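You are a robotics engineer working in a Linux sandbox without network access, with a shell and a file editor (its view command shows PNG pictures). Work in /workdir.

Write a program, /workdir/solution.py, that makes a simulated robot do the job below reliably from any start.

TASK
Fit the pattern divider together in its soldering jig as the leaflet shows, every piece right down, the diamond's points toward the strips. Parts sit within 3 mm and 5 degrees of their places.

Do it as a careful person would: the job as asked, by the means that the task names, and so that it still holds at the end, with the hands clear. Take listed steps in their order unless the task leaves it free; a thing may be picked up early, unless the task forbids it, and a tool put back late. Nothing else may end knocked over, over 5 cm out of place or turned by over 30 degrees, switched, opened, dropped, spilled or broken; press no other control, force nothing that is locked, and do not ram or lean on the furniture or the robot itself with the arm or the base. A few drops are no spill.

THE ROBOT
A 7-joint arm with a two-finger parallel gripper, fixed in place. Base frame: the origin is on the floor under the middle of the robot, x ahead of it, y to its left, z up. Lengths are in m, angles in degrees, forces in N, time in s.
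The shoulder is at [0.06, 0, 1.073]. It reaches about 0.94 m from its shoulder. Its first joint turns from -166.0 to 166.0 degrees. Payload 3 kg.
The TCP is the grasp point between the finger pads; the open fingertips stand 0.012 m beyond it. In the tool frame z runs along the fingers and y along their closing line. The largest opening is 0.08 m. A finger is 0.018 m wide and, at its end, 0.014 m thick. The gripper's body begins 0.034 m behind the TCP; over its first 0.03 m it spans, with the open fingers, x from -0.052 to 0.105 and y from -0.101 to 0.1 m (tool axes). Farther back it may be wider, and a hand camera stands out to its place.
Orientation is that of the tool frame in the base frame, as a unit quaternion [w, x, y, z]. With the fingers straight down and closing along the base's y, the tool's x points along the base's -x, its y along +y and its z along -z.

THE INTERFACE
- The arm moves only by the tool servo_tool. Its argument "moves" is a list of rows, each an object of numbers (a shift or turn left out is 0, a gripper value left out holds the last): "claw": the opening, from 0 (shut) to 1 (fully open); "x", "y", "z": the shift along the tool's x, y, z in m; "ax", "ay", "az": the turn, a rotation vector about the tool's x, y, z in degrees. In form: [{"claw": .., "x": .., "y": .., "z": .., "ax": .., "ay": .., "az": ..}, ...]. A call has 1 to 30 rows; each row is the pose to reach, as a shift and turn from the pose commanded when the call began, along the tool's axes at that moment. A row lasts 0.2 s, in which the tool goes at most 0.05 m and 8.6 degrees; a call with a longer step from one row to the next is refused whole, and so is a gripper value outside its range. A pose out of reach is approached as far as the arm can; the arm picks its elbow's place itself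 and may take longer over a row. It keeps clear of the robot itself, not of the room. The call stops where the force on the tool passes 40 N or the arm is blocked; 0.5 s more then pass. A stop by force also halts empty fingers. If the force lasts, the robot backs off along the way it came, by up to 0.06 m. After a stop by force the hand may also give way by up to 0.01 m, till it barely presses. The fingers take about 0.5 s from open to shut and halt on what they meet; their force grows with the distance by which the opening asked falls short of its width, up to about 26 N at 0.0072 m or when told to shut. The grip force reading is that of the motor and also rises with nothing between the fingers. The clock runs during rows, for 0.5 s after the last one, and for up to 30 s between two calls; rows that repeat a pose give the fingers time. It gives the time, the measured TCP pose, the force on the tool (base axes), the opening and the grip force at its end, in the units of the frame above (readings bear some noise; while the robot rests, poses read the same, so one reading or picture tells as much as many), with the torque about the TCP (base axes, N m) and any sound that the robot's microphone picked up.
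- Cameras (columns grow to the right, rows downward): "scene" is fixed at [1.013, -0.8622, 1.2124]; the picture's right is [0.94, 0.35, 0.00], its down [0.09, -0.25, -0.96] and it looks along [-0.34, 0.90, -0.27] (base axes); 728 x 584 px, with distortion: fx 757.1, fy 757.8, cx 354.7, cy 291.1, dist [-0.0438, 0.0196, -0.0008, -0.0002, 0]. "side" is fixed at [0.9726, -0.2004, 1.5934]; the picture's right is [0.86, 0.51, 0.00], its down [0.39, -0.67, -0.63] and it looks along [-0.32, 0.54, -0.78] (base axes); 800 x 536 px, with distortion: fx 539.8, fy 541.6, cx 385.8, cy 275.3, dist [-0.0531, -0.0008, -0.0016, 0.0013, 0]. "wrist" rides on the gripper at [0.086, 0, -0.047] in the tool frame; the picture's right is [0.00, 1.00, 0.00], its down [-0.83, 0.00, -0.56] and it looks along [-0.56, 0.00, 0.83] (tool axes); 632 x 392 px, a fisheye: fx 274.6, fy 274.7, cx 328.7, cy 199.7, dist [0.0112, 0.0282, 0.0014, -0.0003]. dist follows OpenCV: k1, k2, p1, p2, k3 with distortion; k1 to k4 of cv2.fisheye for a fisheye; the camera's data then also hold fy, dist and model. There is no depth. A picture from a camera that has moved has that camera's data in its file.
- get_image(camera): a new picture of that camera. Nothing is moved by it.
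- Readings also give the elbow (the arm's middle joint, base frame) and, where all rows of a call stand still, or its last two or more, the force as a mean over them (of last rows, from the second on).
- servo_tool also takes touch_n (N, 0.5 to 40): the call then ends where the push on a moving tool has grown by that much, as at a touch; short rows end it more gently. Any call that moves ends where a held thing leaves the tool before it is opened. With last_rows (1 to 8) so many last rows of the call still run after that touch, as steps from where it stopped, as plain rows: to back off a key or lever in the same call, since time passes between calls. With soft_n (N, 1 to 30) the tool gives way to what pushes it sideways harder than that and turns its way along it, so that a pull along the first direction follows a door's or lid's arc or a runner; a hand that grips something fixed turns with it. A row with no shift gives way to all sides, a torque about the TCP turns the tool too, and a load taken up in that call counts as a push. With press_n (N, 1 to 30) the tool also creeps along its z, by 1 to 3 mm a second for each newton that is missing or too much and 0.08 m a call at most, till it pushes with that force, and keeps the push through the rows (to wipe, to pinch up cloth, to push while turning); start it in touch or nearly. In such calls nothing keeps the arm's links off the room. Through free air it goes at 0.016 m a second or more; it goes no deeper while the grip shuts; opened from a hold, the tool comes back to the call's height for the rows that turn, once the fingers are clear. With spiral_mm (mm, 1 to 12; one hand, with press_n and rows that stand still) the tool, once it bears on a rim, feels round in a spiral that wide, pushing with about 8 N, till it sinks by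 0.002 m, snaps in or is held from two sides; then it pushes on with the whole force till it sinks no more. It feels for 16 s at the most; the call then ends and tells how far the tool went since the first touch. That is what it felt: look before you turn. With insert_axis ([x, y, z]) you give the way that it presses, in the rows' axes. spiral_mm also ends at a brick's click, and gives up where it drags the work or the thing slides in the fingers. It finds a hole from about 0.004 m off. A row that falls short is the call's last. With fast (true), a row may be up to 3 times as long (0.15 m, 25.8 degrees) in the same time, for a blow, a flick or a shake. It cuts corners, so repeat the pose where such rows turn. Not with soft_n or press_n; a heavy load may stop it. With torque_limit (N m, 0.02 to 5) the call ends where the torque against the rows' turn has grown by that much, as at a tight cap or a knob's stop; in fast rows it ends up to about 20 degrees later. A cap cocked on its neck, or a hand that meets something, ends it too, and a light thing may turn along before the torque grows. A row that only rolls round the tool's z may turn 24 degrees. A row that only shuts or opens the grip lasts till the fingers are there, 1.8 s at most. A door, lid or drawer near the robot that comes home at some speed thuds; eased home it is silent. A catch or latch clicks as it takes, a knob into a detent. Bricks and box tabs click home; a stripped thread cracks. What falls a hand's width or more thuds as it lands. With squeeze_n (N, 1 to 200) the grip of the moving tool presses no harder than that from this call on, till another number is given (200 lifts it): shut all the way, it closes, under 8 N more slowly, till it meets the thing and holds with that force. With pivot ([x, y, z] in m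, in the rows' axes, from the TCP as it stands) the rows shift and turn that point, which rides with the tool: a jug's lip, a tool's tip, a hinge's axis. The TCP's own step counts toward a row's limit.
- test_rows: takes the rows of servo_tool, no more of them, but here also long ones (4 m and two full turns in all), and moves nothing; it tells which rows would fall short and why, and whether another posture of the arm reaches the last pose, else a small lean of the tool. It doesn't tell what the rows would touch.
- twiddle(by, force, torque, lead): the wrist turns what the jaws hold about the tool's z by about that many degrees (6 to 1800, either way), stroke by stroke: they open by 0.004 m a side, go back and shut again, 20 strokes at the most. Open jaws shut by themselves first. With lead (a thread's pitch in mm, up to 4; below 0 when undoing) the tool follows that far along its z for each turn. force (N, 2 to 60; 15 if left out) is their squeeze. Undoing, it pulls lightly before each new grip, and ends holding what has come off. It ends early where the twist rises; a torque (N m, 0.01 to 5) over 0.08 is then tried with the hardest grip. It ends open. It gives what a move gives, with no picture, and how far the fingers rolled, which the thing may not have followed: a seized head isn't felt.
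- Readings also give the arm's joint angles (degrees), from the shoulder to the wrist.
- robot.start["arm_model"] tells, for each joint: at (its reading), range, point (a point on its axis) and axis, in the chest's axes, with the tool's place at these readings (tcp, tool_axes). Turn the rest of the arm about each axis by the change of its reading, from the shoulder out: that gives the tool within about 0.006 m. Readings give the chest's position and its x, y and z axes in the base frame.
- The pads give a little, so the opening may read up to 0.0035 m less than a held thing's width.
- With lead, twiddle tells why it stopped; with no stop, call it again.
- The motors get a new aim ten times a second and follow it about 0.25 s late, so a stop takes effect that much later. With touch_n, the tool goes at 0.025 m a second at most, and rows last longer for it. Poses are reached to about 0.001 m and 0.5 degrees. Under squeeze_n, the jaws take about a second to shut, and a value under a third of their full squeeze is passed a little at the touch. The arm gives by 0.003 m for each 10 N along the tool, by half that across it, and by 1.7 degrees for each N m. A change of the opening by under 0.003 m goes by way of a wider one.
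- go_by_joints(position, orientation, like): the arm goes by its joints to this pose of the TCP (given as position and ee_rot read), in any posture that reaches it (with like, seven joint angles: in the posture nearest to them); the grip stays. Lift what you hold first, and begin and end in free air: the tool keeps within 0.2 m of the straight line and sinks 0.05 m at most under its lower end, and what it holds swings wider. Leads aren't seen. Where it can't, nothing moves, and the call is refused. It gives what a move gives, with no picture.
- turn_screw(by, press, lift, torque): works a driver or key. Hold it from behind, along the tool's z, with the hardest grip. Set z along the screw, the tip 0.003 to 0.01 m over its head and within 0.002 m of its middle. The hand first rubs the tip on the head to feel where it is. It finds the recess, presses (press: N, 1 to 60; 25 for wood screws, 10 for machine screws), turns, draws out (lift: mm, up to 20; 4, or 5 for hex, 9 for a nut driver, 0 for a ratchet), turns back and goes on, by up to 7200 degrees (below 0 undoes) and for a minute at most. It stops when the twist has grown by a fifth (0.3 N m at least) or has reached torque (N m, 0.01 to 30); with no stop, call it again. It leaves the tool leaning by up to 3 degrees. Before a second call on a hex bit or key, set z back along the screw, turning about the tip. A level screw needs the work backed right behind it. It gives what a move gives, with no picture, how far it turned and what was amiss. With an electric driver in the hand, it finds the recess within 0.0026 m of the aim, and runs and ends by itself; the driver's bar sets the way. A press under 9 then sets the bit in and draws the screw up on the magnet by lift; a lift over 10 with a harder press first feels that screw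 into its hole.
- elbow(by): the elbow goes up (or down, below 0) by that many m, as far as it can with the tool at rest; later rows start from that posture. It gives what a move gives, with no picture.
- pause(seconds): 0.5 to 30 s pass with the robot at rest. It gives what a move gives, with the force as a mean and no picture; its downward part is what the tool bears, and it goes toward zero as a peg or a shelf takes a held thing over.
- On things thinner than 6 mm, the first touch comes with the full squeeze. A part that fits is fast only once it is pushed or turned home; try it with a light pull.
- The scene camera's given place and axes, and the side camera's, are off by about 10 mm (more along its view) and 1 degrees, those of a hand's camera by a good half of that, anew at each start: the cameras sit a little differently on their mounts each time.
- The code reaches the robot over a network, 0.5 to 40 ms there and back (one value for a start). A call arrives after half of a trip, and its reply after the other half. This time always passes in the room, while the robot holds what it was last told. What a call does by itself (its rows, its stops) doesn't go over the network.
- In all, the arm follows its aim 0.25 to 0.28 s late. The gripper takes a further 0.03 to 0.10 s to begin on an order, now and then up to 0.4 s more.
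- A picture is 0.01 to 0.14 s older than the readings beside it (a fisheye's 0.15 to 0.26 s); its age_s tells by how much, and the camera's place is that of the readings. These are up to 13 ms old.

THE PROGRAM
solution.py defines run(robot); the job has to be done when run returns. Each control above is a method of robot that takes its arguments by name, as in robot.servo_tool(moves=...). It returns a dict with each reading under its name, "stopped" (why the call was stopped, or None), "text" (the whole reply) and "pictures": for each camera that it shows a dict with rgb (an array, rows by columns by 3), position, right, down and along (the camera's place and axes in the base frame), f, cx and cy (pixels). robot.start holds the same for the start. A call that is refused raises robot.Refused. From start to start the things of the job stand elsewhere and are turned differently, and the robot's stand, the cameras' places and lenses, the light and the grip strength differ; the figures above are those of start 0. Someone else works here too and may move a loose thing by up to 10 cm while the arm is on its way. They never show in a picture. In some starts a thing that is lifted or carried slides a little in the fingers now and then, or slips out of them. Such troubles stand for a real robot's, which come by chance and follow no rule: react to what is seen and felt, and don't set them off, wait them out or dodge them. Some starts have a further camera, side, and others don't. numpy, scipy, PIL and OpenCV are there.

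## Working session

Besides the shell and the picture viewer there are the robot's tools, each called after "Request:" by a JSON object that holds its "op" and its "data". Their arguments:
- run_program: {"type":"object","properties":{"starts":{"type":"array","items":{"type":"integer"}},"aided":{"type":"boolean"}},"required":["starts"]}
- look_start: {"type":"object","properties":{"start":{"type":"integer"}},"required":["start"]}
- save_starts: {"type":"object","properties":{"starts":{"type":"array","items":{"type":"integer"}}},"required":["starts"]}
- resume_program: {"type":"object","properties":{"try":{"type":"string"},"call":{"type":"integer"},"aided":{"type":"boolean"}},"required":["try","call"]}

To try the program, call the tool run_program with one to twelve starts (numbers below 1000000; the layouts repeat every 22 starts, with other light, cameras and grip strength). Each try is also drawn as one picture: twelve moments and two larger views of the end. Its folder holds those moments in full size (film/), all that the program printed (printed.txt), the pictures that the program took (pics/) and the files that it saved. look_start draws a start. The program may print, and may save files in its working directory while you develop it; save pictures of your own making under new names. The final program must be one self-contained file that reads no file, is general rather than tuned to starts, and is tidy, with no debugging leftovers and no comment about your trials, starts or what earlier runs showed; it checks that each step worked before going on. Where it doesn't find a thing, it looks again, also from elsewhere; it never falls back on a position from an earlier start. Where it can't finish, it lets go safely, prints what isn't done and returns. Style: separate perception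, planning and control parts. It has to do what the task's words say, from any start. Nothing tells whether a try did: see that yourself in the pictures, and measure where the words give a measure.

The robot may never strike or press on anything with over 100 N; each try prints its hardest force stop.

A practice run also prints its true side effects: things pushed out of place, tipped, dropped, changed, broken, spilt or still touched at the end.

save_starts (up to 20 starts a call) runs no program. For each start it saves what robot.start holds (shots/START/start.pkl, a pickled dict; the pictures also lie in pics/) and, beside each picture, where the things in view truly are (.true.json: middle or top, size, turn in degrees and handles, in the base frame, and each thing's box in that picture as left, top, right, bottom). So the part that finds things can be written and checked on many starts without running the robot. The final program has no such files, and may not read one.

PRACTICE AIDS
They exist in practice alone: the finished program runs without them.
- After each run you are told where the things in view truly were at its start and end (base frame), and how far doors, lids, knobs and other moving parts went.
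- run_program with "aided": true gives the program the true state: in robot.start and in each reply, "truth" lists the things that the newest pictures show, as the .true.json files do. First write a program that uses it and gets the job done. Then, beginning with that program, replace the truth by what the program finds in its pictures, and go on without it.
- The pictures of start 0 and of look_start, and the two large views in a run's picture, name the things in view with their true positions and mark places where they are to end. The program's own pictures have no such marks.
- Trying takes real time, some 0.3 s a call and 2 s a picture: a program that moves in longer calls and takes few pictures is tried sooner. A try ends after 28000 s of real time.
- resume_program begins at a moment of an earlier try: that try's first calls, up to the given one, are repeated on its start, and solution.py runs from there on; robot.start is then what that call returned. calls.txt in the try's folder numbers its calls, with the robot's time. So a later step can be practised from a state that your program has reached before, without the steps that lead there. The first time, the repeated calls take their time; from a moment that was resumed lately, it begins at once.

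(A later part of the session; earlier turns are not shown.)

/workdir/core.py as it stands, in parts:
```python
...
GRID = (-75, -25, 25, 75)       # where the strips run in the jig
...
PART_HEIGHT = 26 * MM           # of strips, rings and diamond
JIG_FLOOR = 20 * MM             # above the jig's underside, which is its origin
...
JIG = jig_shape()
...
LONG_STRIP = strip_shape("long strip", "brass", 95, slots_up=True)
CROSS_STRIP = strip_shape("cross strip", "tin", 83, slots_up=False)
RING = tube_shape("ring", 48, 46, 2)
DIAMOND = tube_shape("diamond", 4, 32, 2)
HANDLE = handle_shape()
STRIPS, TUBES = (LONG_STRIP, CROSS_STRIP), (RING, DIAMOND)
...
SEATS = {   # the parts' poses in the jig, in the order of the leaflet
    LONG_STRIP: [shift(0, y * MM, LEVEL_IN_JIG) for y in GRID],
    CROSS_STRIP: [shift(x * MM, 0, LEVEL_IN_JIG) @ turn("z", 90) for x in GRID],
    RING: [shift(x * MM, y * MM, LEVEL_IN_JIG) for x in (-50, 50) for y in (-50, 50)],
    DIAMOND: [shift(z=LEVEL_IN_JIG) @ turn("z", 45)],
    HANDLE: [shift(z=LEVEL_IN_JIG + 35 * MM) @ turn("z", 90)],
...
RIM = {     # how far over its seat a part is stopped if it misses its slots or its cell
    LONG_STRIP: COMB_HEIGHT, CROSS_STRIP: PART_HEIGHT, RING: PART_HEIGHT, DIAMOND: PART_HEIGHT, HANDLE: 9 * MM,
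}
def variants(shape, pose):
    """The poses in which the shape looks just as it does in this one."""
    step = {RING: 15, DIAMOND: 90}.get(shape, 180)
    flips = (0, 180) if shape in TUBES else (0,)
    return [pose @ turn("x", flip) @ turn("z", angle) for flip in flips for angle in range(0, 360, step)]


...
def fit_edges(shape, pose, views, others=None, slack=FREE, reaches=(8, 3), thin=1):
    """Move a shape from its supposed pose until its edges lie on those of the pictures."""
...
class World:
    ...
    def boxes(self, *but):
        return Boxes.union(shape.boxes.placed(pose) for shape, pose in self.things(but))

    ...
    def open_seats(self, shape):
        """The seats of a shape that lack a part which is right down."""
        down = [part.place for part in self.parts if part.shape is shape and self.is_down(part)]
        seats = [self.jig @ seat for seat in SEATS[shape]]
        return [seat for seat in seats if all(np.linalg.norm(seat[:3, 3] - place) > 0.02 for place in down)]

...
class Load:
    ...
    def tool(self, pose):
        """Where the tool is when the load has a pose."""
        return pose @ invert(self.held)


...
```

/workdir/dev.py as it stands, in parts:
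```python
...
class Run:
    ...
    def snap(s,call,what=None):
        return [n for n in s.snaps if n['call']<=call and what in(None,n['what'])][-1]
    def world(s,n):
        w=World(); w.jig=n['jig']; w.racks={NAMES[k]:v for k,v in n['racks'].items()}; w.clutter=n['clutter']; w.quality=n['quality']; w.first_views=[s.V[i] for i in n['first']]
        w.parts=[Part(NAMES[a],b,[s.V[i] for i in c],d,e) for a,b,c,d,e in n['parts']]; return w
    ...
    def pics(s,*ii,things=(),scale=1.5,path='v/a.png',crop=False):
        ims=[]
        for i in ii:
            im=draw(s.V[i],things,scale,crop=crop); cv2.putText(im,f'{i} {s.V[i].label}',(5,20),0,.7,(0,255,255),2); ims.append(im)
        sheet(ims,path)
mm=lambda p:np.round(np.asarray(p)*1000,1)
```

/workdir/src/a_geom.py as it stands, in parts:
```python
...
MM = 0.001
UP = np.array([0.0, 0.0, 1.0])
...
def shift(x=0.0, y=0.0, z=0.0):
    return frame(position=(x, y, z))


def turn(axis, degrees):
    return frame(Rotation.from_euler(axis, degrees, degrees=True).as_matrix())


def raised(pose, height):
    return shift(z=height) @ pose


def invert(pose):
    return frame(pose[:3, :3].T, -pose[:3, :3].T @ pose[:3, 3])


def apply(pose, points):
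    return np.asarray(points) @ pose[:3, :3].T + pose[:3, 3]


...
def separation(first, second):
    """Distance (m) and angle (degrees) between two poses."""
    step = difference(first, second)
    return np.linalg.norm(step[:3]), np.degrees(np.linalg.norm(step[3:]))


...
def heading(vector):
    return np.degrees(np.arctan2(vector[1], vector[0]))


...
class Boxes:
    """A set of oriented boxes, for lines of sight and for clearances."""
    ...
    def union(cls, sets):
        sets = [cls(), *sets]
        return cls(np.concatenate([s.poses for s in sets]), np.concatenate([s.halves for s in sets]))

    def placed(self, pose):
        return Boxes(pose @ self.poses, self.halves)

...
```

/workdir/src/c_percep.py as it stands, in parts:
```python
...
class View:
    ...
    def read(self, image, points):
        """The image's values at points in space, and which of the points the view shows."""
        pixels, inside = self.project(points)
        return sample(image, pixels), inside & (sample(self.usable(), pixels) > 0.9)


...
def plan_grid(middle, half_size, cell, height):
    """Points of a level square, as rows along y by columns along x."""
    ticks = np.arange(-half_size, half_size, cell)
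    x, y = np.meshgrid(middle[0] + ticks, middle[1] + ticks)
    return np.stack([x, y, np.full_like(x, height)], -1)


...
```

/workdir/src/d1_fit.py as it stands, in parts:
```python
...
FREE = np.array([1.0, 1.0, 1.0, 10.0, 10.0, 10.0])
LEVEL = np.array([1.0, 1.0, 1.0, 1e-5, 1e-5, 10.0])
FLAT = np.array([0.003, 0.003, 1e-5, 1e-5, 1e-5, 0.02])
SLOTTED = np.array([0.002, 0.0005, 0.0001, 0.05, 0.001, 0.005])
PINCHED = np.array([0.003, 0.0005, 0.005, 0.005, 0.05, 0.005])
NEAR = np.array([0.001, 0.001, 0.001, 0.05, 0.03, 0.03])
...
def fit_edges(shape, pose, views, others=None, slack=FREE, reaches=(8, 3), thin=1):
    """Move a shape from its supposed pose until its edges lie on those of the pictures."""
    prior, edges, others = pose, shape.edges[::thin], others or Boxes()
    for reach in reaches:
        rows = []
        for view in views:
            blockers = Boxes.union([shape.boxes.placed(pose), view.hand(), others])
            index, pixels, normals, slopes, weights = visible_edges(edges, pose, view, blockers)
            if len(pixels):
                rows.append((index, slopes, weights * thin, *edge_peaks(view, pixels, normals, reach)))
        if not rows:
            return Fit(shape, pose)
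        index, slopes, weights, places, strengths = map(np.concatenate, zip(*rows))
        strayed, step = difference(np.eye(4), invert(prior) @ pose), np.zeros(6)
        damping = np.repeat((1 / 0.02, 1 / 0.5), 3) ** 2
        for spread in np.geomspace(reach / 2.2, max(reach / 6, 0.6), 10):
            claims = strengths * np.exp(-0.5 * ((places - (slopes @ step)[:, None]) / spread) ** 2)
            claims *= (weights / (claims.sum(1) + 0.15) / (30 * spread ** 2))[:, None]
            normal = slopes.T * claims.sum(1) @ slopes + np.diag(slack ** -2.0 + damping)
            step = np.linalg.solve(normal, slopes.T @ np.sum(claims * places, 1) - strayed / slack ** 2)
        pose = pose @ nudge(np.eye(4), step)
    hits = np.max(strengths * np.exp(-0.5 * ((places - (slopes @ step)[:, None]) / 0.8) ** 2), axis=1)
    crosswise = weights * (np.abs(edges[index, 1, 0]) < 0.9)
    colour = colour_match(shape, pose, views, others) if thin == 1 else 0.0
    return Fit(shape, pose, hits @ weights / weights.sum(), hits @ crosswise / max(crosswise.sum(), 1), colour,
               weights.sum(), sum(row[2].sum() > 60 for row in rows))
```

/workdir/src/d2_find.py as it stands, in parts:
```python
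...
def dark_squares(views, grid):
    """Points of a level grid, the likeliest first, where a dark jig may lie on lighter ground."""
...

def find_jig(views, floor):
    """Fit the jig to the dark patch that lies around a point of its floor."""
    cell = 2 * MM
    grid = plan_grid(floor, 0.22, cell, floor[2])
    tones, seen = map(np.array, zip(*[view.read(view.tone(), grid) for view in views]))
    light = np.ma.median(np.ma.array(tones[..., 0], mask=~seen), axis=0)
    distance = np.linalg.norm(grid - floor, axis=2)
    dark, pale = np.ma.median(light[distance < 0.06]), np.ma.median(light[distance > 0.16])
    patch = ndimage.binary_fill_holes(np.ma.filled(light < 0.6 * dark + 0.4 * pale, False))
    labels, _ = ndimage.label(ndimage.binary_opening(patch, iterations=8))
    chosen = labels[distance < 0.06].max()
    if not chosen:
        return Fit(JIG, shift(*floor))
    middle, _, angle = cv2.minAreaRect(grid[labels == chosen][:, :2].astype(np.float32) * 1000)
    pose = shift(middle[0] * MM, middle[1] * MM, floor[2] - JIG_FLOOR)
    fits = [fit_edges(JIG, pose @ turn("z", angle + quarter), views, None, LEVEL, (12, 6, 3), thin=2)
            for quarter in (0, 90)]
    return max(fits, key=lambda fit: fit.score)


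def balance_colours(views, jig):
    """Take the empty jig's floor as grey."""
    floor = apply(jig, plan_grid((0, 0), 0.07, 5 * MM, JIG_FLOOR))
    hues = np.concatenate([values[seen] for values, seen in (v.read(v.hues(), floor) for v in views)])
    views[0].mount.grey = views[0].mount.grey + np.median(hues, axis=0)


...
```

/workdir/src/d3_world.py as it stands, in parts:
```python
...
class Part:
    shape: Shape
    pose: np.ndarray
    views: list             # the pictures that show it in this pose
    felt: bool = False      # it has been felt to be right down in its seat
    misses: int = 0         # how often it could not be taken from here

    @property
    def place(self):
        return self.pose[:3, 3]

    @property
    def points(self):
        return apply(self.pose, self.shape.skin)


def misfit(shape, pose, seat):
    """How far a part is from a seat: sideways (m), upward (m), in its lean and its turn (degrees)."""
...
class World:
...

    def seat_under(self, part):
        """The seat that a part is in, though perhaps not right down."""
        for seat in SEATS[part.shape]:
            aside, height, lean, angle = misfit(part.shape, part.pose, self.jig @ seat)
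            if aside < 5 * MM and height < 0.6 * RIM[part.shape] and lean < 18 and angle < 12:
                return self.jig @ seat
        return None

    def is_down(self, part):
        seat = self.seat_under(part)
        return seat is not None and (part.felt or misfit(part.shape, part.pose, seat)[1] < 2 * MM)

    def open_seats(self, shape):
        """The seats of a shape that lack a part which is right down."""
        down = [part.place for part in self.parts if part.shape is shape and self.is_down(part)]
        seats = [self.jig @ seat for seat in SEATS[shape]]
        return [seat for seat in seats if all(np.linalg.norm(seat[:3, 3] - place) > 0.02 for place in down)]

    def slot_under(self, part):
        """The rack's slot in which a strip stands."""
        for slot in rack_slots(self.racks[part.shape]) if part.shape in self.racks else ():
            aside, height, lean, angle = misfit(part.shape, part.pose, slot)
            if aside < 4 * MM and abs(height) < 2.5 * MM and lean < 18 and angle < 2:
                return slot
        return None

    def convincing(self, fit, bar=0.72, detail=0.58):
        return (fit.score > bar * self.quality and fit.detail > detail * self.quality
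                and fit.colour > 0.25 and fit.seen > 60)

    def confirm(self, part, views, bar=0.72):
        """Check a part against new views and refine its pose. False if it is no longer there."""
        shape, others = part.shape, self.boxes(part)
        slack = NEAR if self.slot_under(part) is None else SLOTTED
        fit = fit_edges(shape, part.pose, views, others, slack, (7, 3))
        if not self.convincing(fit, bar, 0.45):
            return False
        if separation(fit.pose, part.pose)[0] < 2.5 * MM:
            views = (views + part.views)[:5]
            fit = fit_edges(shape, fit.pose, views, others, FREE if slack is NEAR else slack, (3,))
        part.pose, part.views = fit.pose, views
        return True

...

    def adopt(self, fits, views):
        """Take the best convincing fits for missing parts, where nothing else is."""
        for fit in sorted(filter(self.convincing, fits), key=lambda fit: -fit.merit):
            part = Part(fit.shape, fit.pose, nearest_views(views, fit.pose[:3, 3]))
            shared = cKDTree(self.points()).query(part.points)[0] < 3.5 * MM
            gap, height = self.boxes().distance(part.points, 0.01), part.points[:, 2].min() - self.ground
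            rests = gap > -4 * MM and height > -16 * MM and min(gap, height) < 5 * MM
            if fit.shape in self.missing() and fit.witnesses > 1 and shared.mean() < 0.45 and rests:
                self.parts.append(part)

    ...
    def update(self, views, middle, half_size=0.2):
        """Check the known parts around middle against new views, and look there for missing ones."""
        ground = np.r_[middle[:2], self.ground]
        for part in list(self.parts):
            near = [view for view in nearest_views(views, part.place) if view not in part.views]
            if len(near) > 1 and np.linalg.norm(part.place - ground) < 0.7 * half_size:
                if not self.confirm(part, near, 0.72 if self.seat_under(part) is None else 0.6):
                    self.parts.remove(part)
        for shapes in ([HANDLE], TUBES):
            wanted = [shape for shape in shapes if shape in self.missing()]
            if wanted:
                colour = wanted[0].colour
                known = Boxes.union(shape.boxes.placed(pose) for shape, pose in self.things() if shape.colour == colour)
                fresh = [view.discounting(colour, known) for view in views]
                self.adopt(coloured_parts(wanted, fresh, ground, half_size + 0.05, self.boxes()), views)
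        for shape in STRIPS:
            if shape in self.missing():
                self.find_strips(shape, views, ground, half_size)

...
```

```bash
cd /workdir && cat > t21.py <<'E'
from dev import *
SEATED=np.array([0.001,0.0007,0.0001,0.05,0.001,0.005])
def tops(w,V,extra=Boxes()):
    out=[]
    for sh in STRIPS:
        for s in SEATS[sh]:
            seat=w.jig@s; p=min(w.parts,key=lambda p:np.linalg.norm(p.place-seat[:3,3]))
            f=fit_edges(sh,seat,V,Boxes.union([w.boxes(p),extra]),SEATED,(4,3))
            l=apply(invert(w.jig)@f.pose,np.array([0,0,.013]))-s[:3,3]
            out.append(l[1 if sh is LONG_STRIP else 0]*1000)
    return np.round(out,1)
for st in (7,6,4):
    R=Run(f'013_start{st}'); print(st)
    for i,v in R.V.items():
        if i>440: break
        n=R.snap(i+0) if i>36 else None
        ups=[m for m in R.snaps if m['what']=='update' and m['call']==i and len(m['parts'])>13 and np.linalg.norm((m['middle']-m['jig'][:3,3])[:2])<.01]
        if ups:
            w=R.world(ups[0])
            if not w.open_seats(CROSS_STRIP): print(i,'review',tops(w,[R.V[k] for k in ups[0]['views']]))
        elif v.label=='aim' and n.get('shape') in('ring','diamond'):
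            w=R.world(n); print(i,n['shape'][:4],'  ',tops(w,[v],RING.boxes.placed(v.tool@shift(z=.015))),mm(apply(invert(w.jig),v.tool[:3,3])))
R=Run('013_start7'); w=R.world(R.snap(360)); i=[i for i,v in R.V.items() if v.label=='aim' and 317<i<330][0]
R.pics(i,scale=3)
E
python t21.py; grep -A3 "317 next_plan" runs/013_start7/log.txt | cut -c1-150
```

```text
7
230 review [-0.3 -0.4 -0.4 -0.3 -0.2 -0.7 -0.5 -0.3]
241 ring    [-0.1 -0.1 -0.2 -0.2 -0.2 -0.7 -0.5 -0.3] [-51.5 -50.7  96.3]
258 ring    [ 0.   0.1 -0.   0.1 -0.1 -0.7 -0.5 -0.5] [ 47.1 -48.6  94.8]
285 ring    [-0.2  0.2 -0.2 -0.1 -0.6 -0.7 -0.7 -0.5] [-51.1  50.9  95.9]
302 ring    [-0.2  1.3 -0.2 -0.1 -0.2 -0.8 -0.6 -0.5] [50.2 51.1 97. ]
317 review [-0.1  1.4 -0.3 -0.2 -0.4 -0.7 -0.5  0.1]
328 diam    [ 0.1  1.5 -0.1 -0.  -0.3 -0.7 -0.4  0.5] [ 1.2  0.1 96.4]
363 review [-0.1 -0.5 -0.3 -0.2 -0.2 -0.7 -0.5  0.2]
388 review [-0.3 -0.7 -0.4 -0.2 -0.5 -0.9 -0.6  0.1]
6
204 review [-0.4 -0.5 -0.5 -0.5 -0.8 -0.9 -0.8 -0.4]
220 review [-0.5 -0.5 -0.4 -0.4  1.   1.5  0.8  1.1]
243 ring    [-0.5 -0.6 -0.5 -0.3 -0.  -0.6  0.9  1.2] [50.3 49.5 96.8]
268 ring    [-0.3 -0.  -0.3  0.1 -0.5 -0.1 -0.5  0.6] [ 50.5 -50.4  97.9]
288 ring    [-0.2 -0.4 -0.6 -0.  -0.2 -0.  -0.2 -1.3] [-50.1  50.   97.3]
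305 ring    [-0.5 -0.3 -0.4 -0.1 -0.2  0.2 -0.3 -0.4] [-48.3 -48.2  96.5]
319 review [-0.6 -0.5 -0.9 -0.5 -0.6 -0.2 -0.7  0.3]
337 review [-0.4 -0.5 -0.1 -0.3  0.2  1.5  0.3  0.8]
363 review [-0.7 -0.6 -0.2 -0.5  0.2  1.7  0.7  1.4]
374 ring    [ 1.2  1.4 -1.2 -0.7  0.6 -0.3  1.  -0.3] [ 49.   50.5 101.3]
388 review [-0.9 -0.9 -0.7 -0.1  0.5 -0.7  1.1  1.8]
399 diam    [-0.8 -0.6 -0.4  0.1  0.2 -0.5  1.  -0.4] [ 0.6  0.3 97.4]
419 review [-0.7 -0.7 -0.6 -0.1  0.4  1.5  1.   1.7]
4
193 review [-0.5 -0.5 -0.5 -0.5  0.3 -0.3  0.  -0.1]
204 ring    [-0.2 -0.3 -0.4 -0.   0.3 -0.3  0.  -0.1] [-50.2 -49.5  94.2]
226 ring    [-0.2 -0.3 -0.5 -0.3  0.7 -0.   0.2  0. ] [ 51.7 -50.5  94.2]
243 ring    [ 0.3  0.  -0.5 -0.5  0.4  0.2  0.4  0.4] [-50.6  50.2  93.3]
263 ring    [ 0.6  0.2 -0.1 -0.2  0.7  0.2  0.3  0.1] [51.3 49.4 96.3]
277 review [-0.6 -0.5 -0.5 -0.4  0.3 -0.3  0.1  0. ]
288 diam    [-0.3 -0.3 -0.5 -0.5  0.5 -0.3  0.  -0.1] [-0.9 -0.4 93.4]
303 review [-0.4 -0.2 -0.5 -0.4  0.2 -0.4  0.  -0.1]
329 review [-0.3 -0.2 -0.4 -0.3  0.3 -0.2  0.3  0.1]
317 next_plan seat diamond [595.  105.1 758.7] tilt 14 cost 3.5 hold [ 0.   0.  16.6] lean 12 roll 0 j7 -78 0.4s
320 confirm True diamond [594.9 105.1 758.5] 1.03 1.04 0.71 492 
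324 take w 31.7
328 in_hand [ 0.9  0.  -0.9  0.  -0.9  0.1]
```

View /workdir/v/a.png

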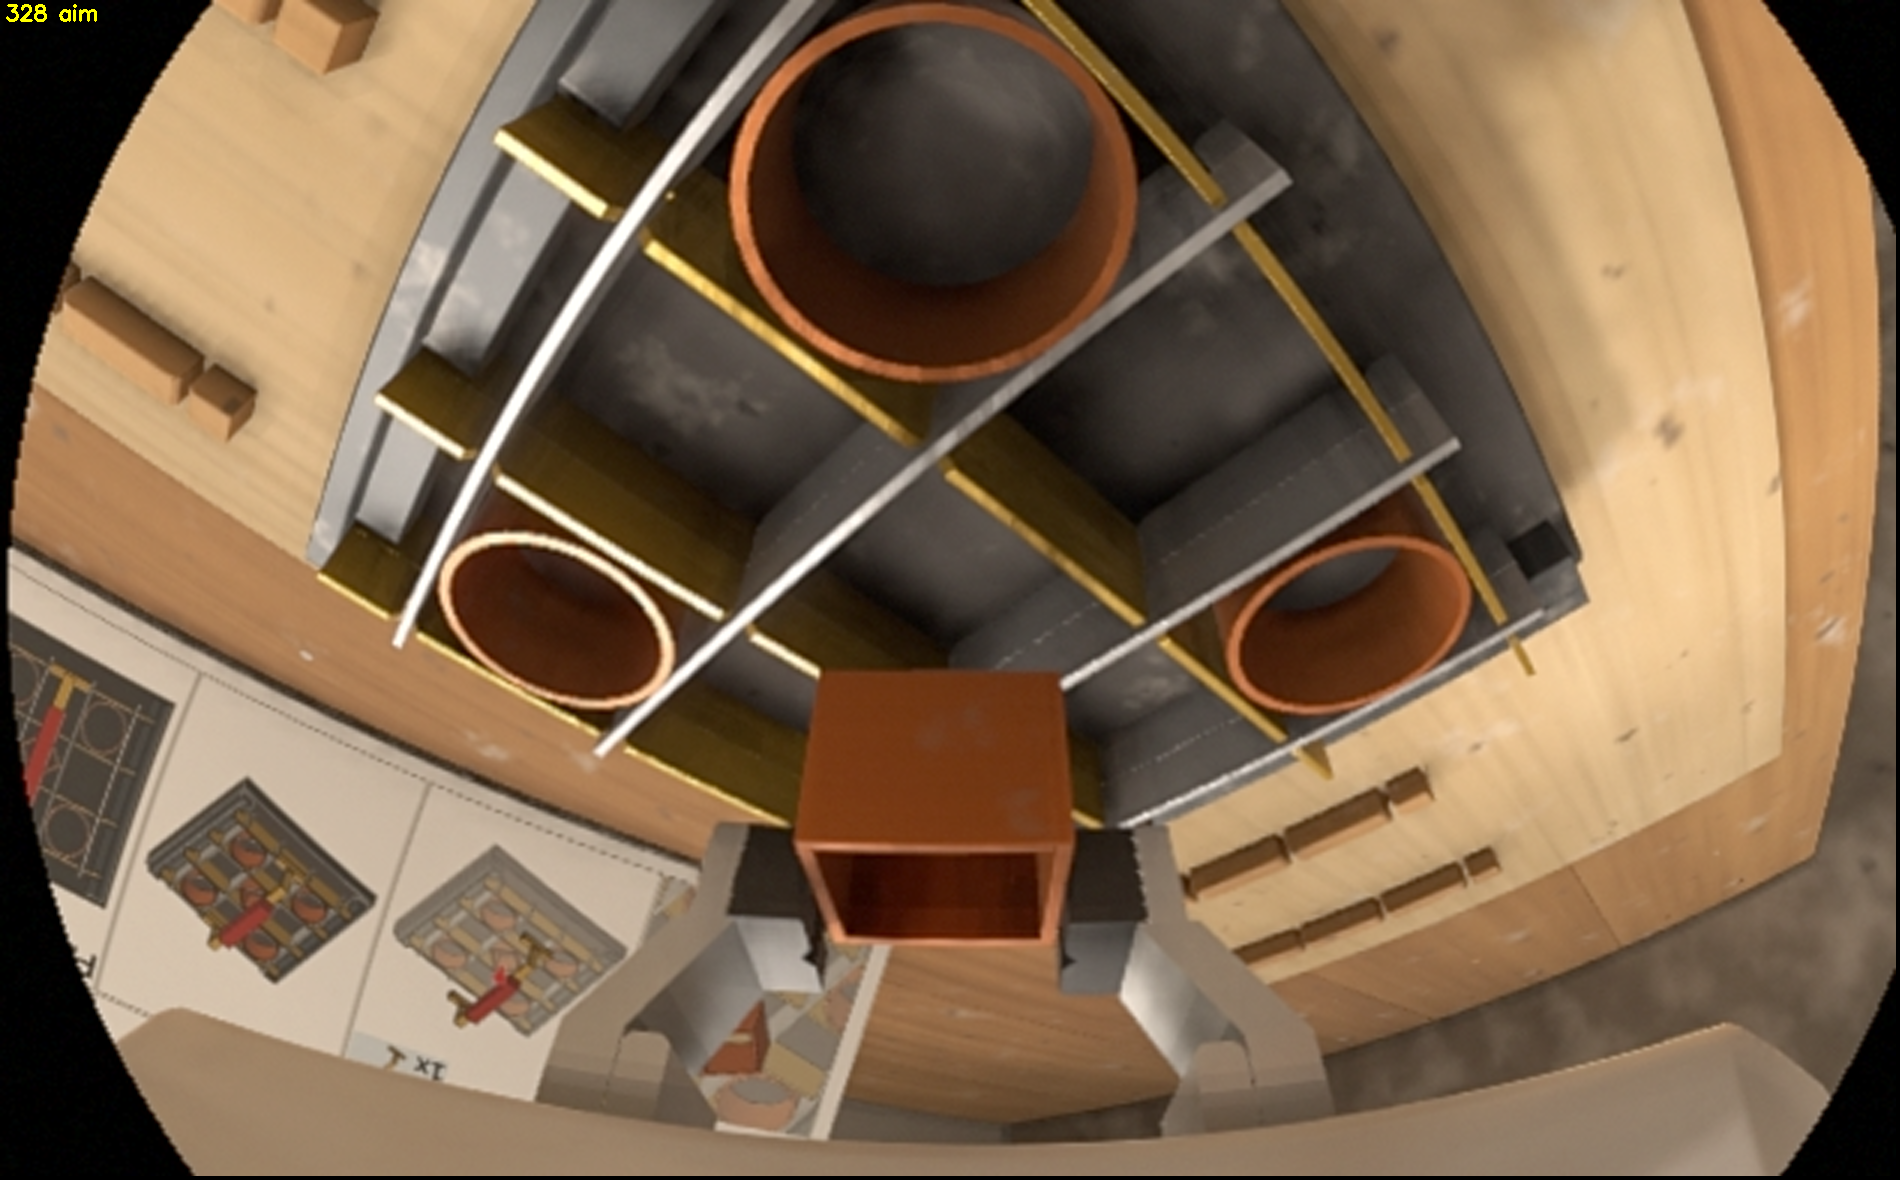

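```bash
cd /workdir && cp -r src src_v013 && cat > ed.py <<'E'
def sub(path,a,b):
    path='src/'+path if not path.endswith('xd.py') else path
    s=open(path).read(); assert s.count(a)==1,(path,a,s.count(a)); open(path,'w').write(s.replace(a,b))
def cut(path,a,b,new):
    """replace from marker a up to (not including) marker b"""
    path='src/'+path; s=open(path).read(); assert s.count(a)==1,(path,a,s.count(a)); i=s.index(a); j=len(s) if b is None else s.index(b,i+1)
    open(path,'w').write(s[:i]+new+s[j:])
E
python - <<'E'
from ed import *
# ---- fitting
sub('d1_fit.py','SLOTTED = np.array([0.002, 0.0005, 0.0001, 0.05, 0.001, 0.005])','SLOTTED = np.array([0.002, 0.0007, 0.0001, 0.05, 0.001, 0.005])\nSTANDING = np.array([0.002, 0.002, 0.0001, 0.001, 0.001, 0.3])')
sub('d1_fit.py','''others or Boxes()
    for reach''','''others or Boxes()
    if shape is RING:
        slack = np.r_[slack[:5], 1e-5]
    for reach''')
cut('d2_find.py','''    pose = shift(middle[0] * MM''','def balance_colours','''    pose = shift(middle[0] * MM, middle[1] * MM, floor[2] - JIG_FLOOR) @ turn("z", angle)
    fits = [fit_edges(JIG, raised(pose, rise * MM) @ turn("z", quarter), views, others, slack, (12, 6, 3), thin=2)
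            for quarter in (0, 90) for rise in ((0, -12, 12) if slack is LEVEL else (0,))]
    return max(fits, key=lambda fit: fit.score)


''')
sub('d2_find.py','def find_jig(views, floor):','def find_jig(views, floor, others=None, slack=LEVEL):')
sub('d1_fit.py','FLAT = np.array(','SLIDING = np.array([1.0, 1.0, 1e-5, 1e-5, 1e-5, 10.0])\nFLAT = np.array(')
# ---- world
sub('d3_world.py','''    felt: bool = False      # it has been felt to be right down in its seat
''','''    presses: int = 0        # how often it has been pressed and felt to be right down in its seat
''')
cut('d3_world.py','    def seat_under(self, part):','    def slot_under','''    def seat_under(self, part):
        """The seat that a part is in, though perhaps not right down."""
        for seat in SEATS[part.shape]:
            aside, height, lean, angle = misfit(part.shape, part.pose, self.jig @ seat)
            within = height < 0.6 * RIM[part.shape] and (angle < 12 or part.shape is DIAMOND)
            if within and aside < 6 * MM and lean < 18:
                return self.jig @ seat
        return None

    def is_home(self, part):
        """Whether a part is right down in a seat and turned as it should be."""
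        seat = self.seat_under(part)
        if seat is None:
            return False
        _, height, _, angle = misfit(part.shape, part.pose, seat)
        return height < 2 * MM and angle < 2.5

    def open_seats(self, shape):
        """The seats of a shape that lack a part which is home."""
        home = [part.place for part in self.parts if part.shape is shape and self.is_home(part)]
        seats = [self.jig @ seat for seat in SEATS[shape]]
        return [seat for seat in seats if all(np.linalg.norm(seat[:3, 3] - place) > 0.02 for place in home)]

''')
cut('d3_world.py','    def confirm(self','    def adopt','''    def confirm(self, part, views):
        """Check a part against new views and refine its pose. False if it is no longer there."""
        shape, others = part.shape, self.boxes(part)
        fit = fit_edges(shape, part.pose, views, others, NEAR, (7, 3))
        if not self.convincing(fit, 0.6, 0.4, 0):
            return False
        if len(views) == 1 and separation(fit.pose, part.pose)[0] < 2.5 * MM:
            views = (views + part.views)[:5]
        fit = fit_edges(shape, fit.pose, views, others, FREE if len(views) > 1 else NEAR, (4, 3))
        berth = self.slot_under(part) if self.seat_under(part) is None else self.seat_under(part)
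        if berth is not None:
            nearest = min(variants(shape, berth), key=lambda pose: separation(pose, part.pose)[1])
            if shape in TUBES:
                nearest = nearest @ turn("z", heading((invert(nearest) @ fit.pose)[:3, 0]))
            down = fit_edges(shape, nearest, views, others, STANDING if shape in TUBES else SLOTTED, (5, 3))
            if down.score > fit.score - 0.08 * self.quality * (1 + part.presses):
                fit = down
        part.pose, part.views = fit.pose, views
        return self.convincing(fit, 0.68, 0.45, 0)

    def move_jig(self, pose):
        """The jig takes the parts in it along."""
        for part in filter(self.in_jig, self.parts):
            part.pose, part.views = pose @ invert(self.jig) @ part.pose, []
        self.jig = pose

    def jig_in_place(self, view, held):
        """Whether one view shows the jig where it is thought to be."""
        fit = fit_edges(JIG, self.jig, [view], Boxes.union([self.boxes(JIG), held]), FLAT, (10, 5, 3))
        distance, angle = separation(fit.pose, self.jig)
        return fit.score > 0.75 * self.quality and distance < 1.6 * MM and angle < 0.8

    def follow_jig(self, views):
        """Find the jig anew in several views. False if they do not show it."""
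        others, floor = self.boxes(JIG), apply(self.jig, JIG_FLOOR * UP)
        fit = fit_edges(JIG, self.jig, views, others, FLAT, (5, 3))
        if fit.score < 0.9 * self.quality:
            grid = plan_grid(floor, 0.3, 6 * MM, floor[2])
            moved = [find_jig(views, place, None, SLIDING) for place in (floor, *dark_squares(views, grid)[:1])]
            for pose in [min(variants(JIG, m.pose), key=lambda v: separation(v, self.jig)[1]) for m in moved]:
                rival = fit_edges(JIG, pose, views, others.placed(pose @ invert(self.jig)), FLAT, (5, 3))
                fit = rival if rival.score > fit.score + 0.05 else fit
        distance, angle = separation(fit.pose, self.jig)
        if fit.score > 0.7 * self.quality and (distance > MM or angle > 0.5):
            self.move_jig(fit.pose)
        return fit.score > 0.7 * self.quality

    def play(self, shape, seat, view, held):
        """How far the strips that guide a tube or the handle stand off from a seat, at their tops."""
        offset = np.zeros(3)
        for strip in self.parts if shape not in STRIPS else ():
            home = self.seat_under(strip)
            if strip.shape in STRIPS and home is not None:
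                along, across, _ = apply(invert(home), seat[:3, 3])
                span = GRID[3] if shape is HANDLE and strip.shape is LONG_STRIP else GRID[2]
                if abs(abs(across) - span * MM) < 5 * MM:
                    fit = fit_edges(strip.shape, home, [view], Boxes.union([self.boxes(strip), held]), SLOTTED, (4, 3))
                    top = apply(invert(home) @ fit.pose, (along, 0, PART_HEIGHT / 2))
                    offset += home[:3, 1] * np.clip(top[1], -2.5 * MM, 2.5 * MM) / 2
        return offset

''')
cut('d3_world.py','    def convincing(','    def confirm(','''    def convincing(self, fit, score=0.72, detail=0.58, colour=0.25):
        return (fit.score > score * self.quality and fit.detail > detail * self.quality
                and fit.colour >= colour and fit.seen > 60)

''')
sub('d3_world.py','''                if not self.confirm(part, near, 0.72 if self.seat_under(part) is None else 0.6):''','''                if not self.confirm(part, near):''')
E
grep -n "is_down\|felt\|check_jig" src/*
```

```text
src/d3_world.py:8:    presses: int = 0        # how often it has been pressed and felt to be right down in its seat
src/f_control.py:187:        if not world.check_jig([view], load.shape.boxes.placed(view.tool @ load.held)):
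src/f_control.py:289:        part.pose, part.views, part.felt = seat, [], True
src/g_job.py:77:        if np.linalg.norm((place - world.jig[:3, 3])[:2]) < 0.15 and not world.check_jig(views):
src/g_job.py:96:            if part.shape is shape and seat is not None and not world.is_down(part):
```

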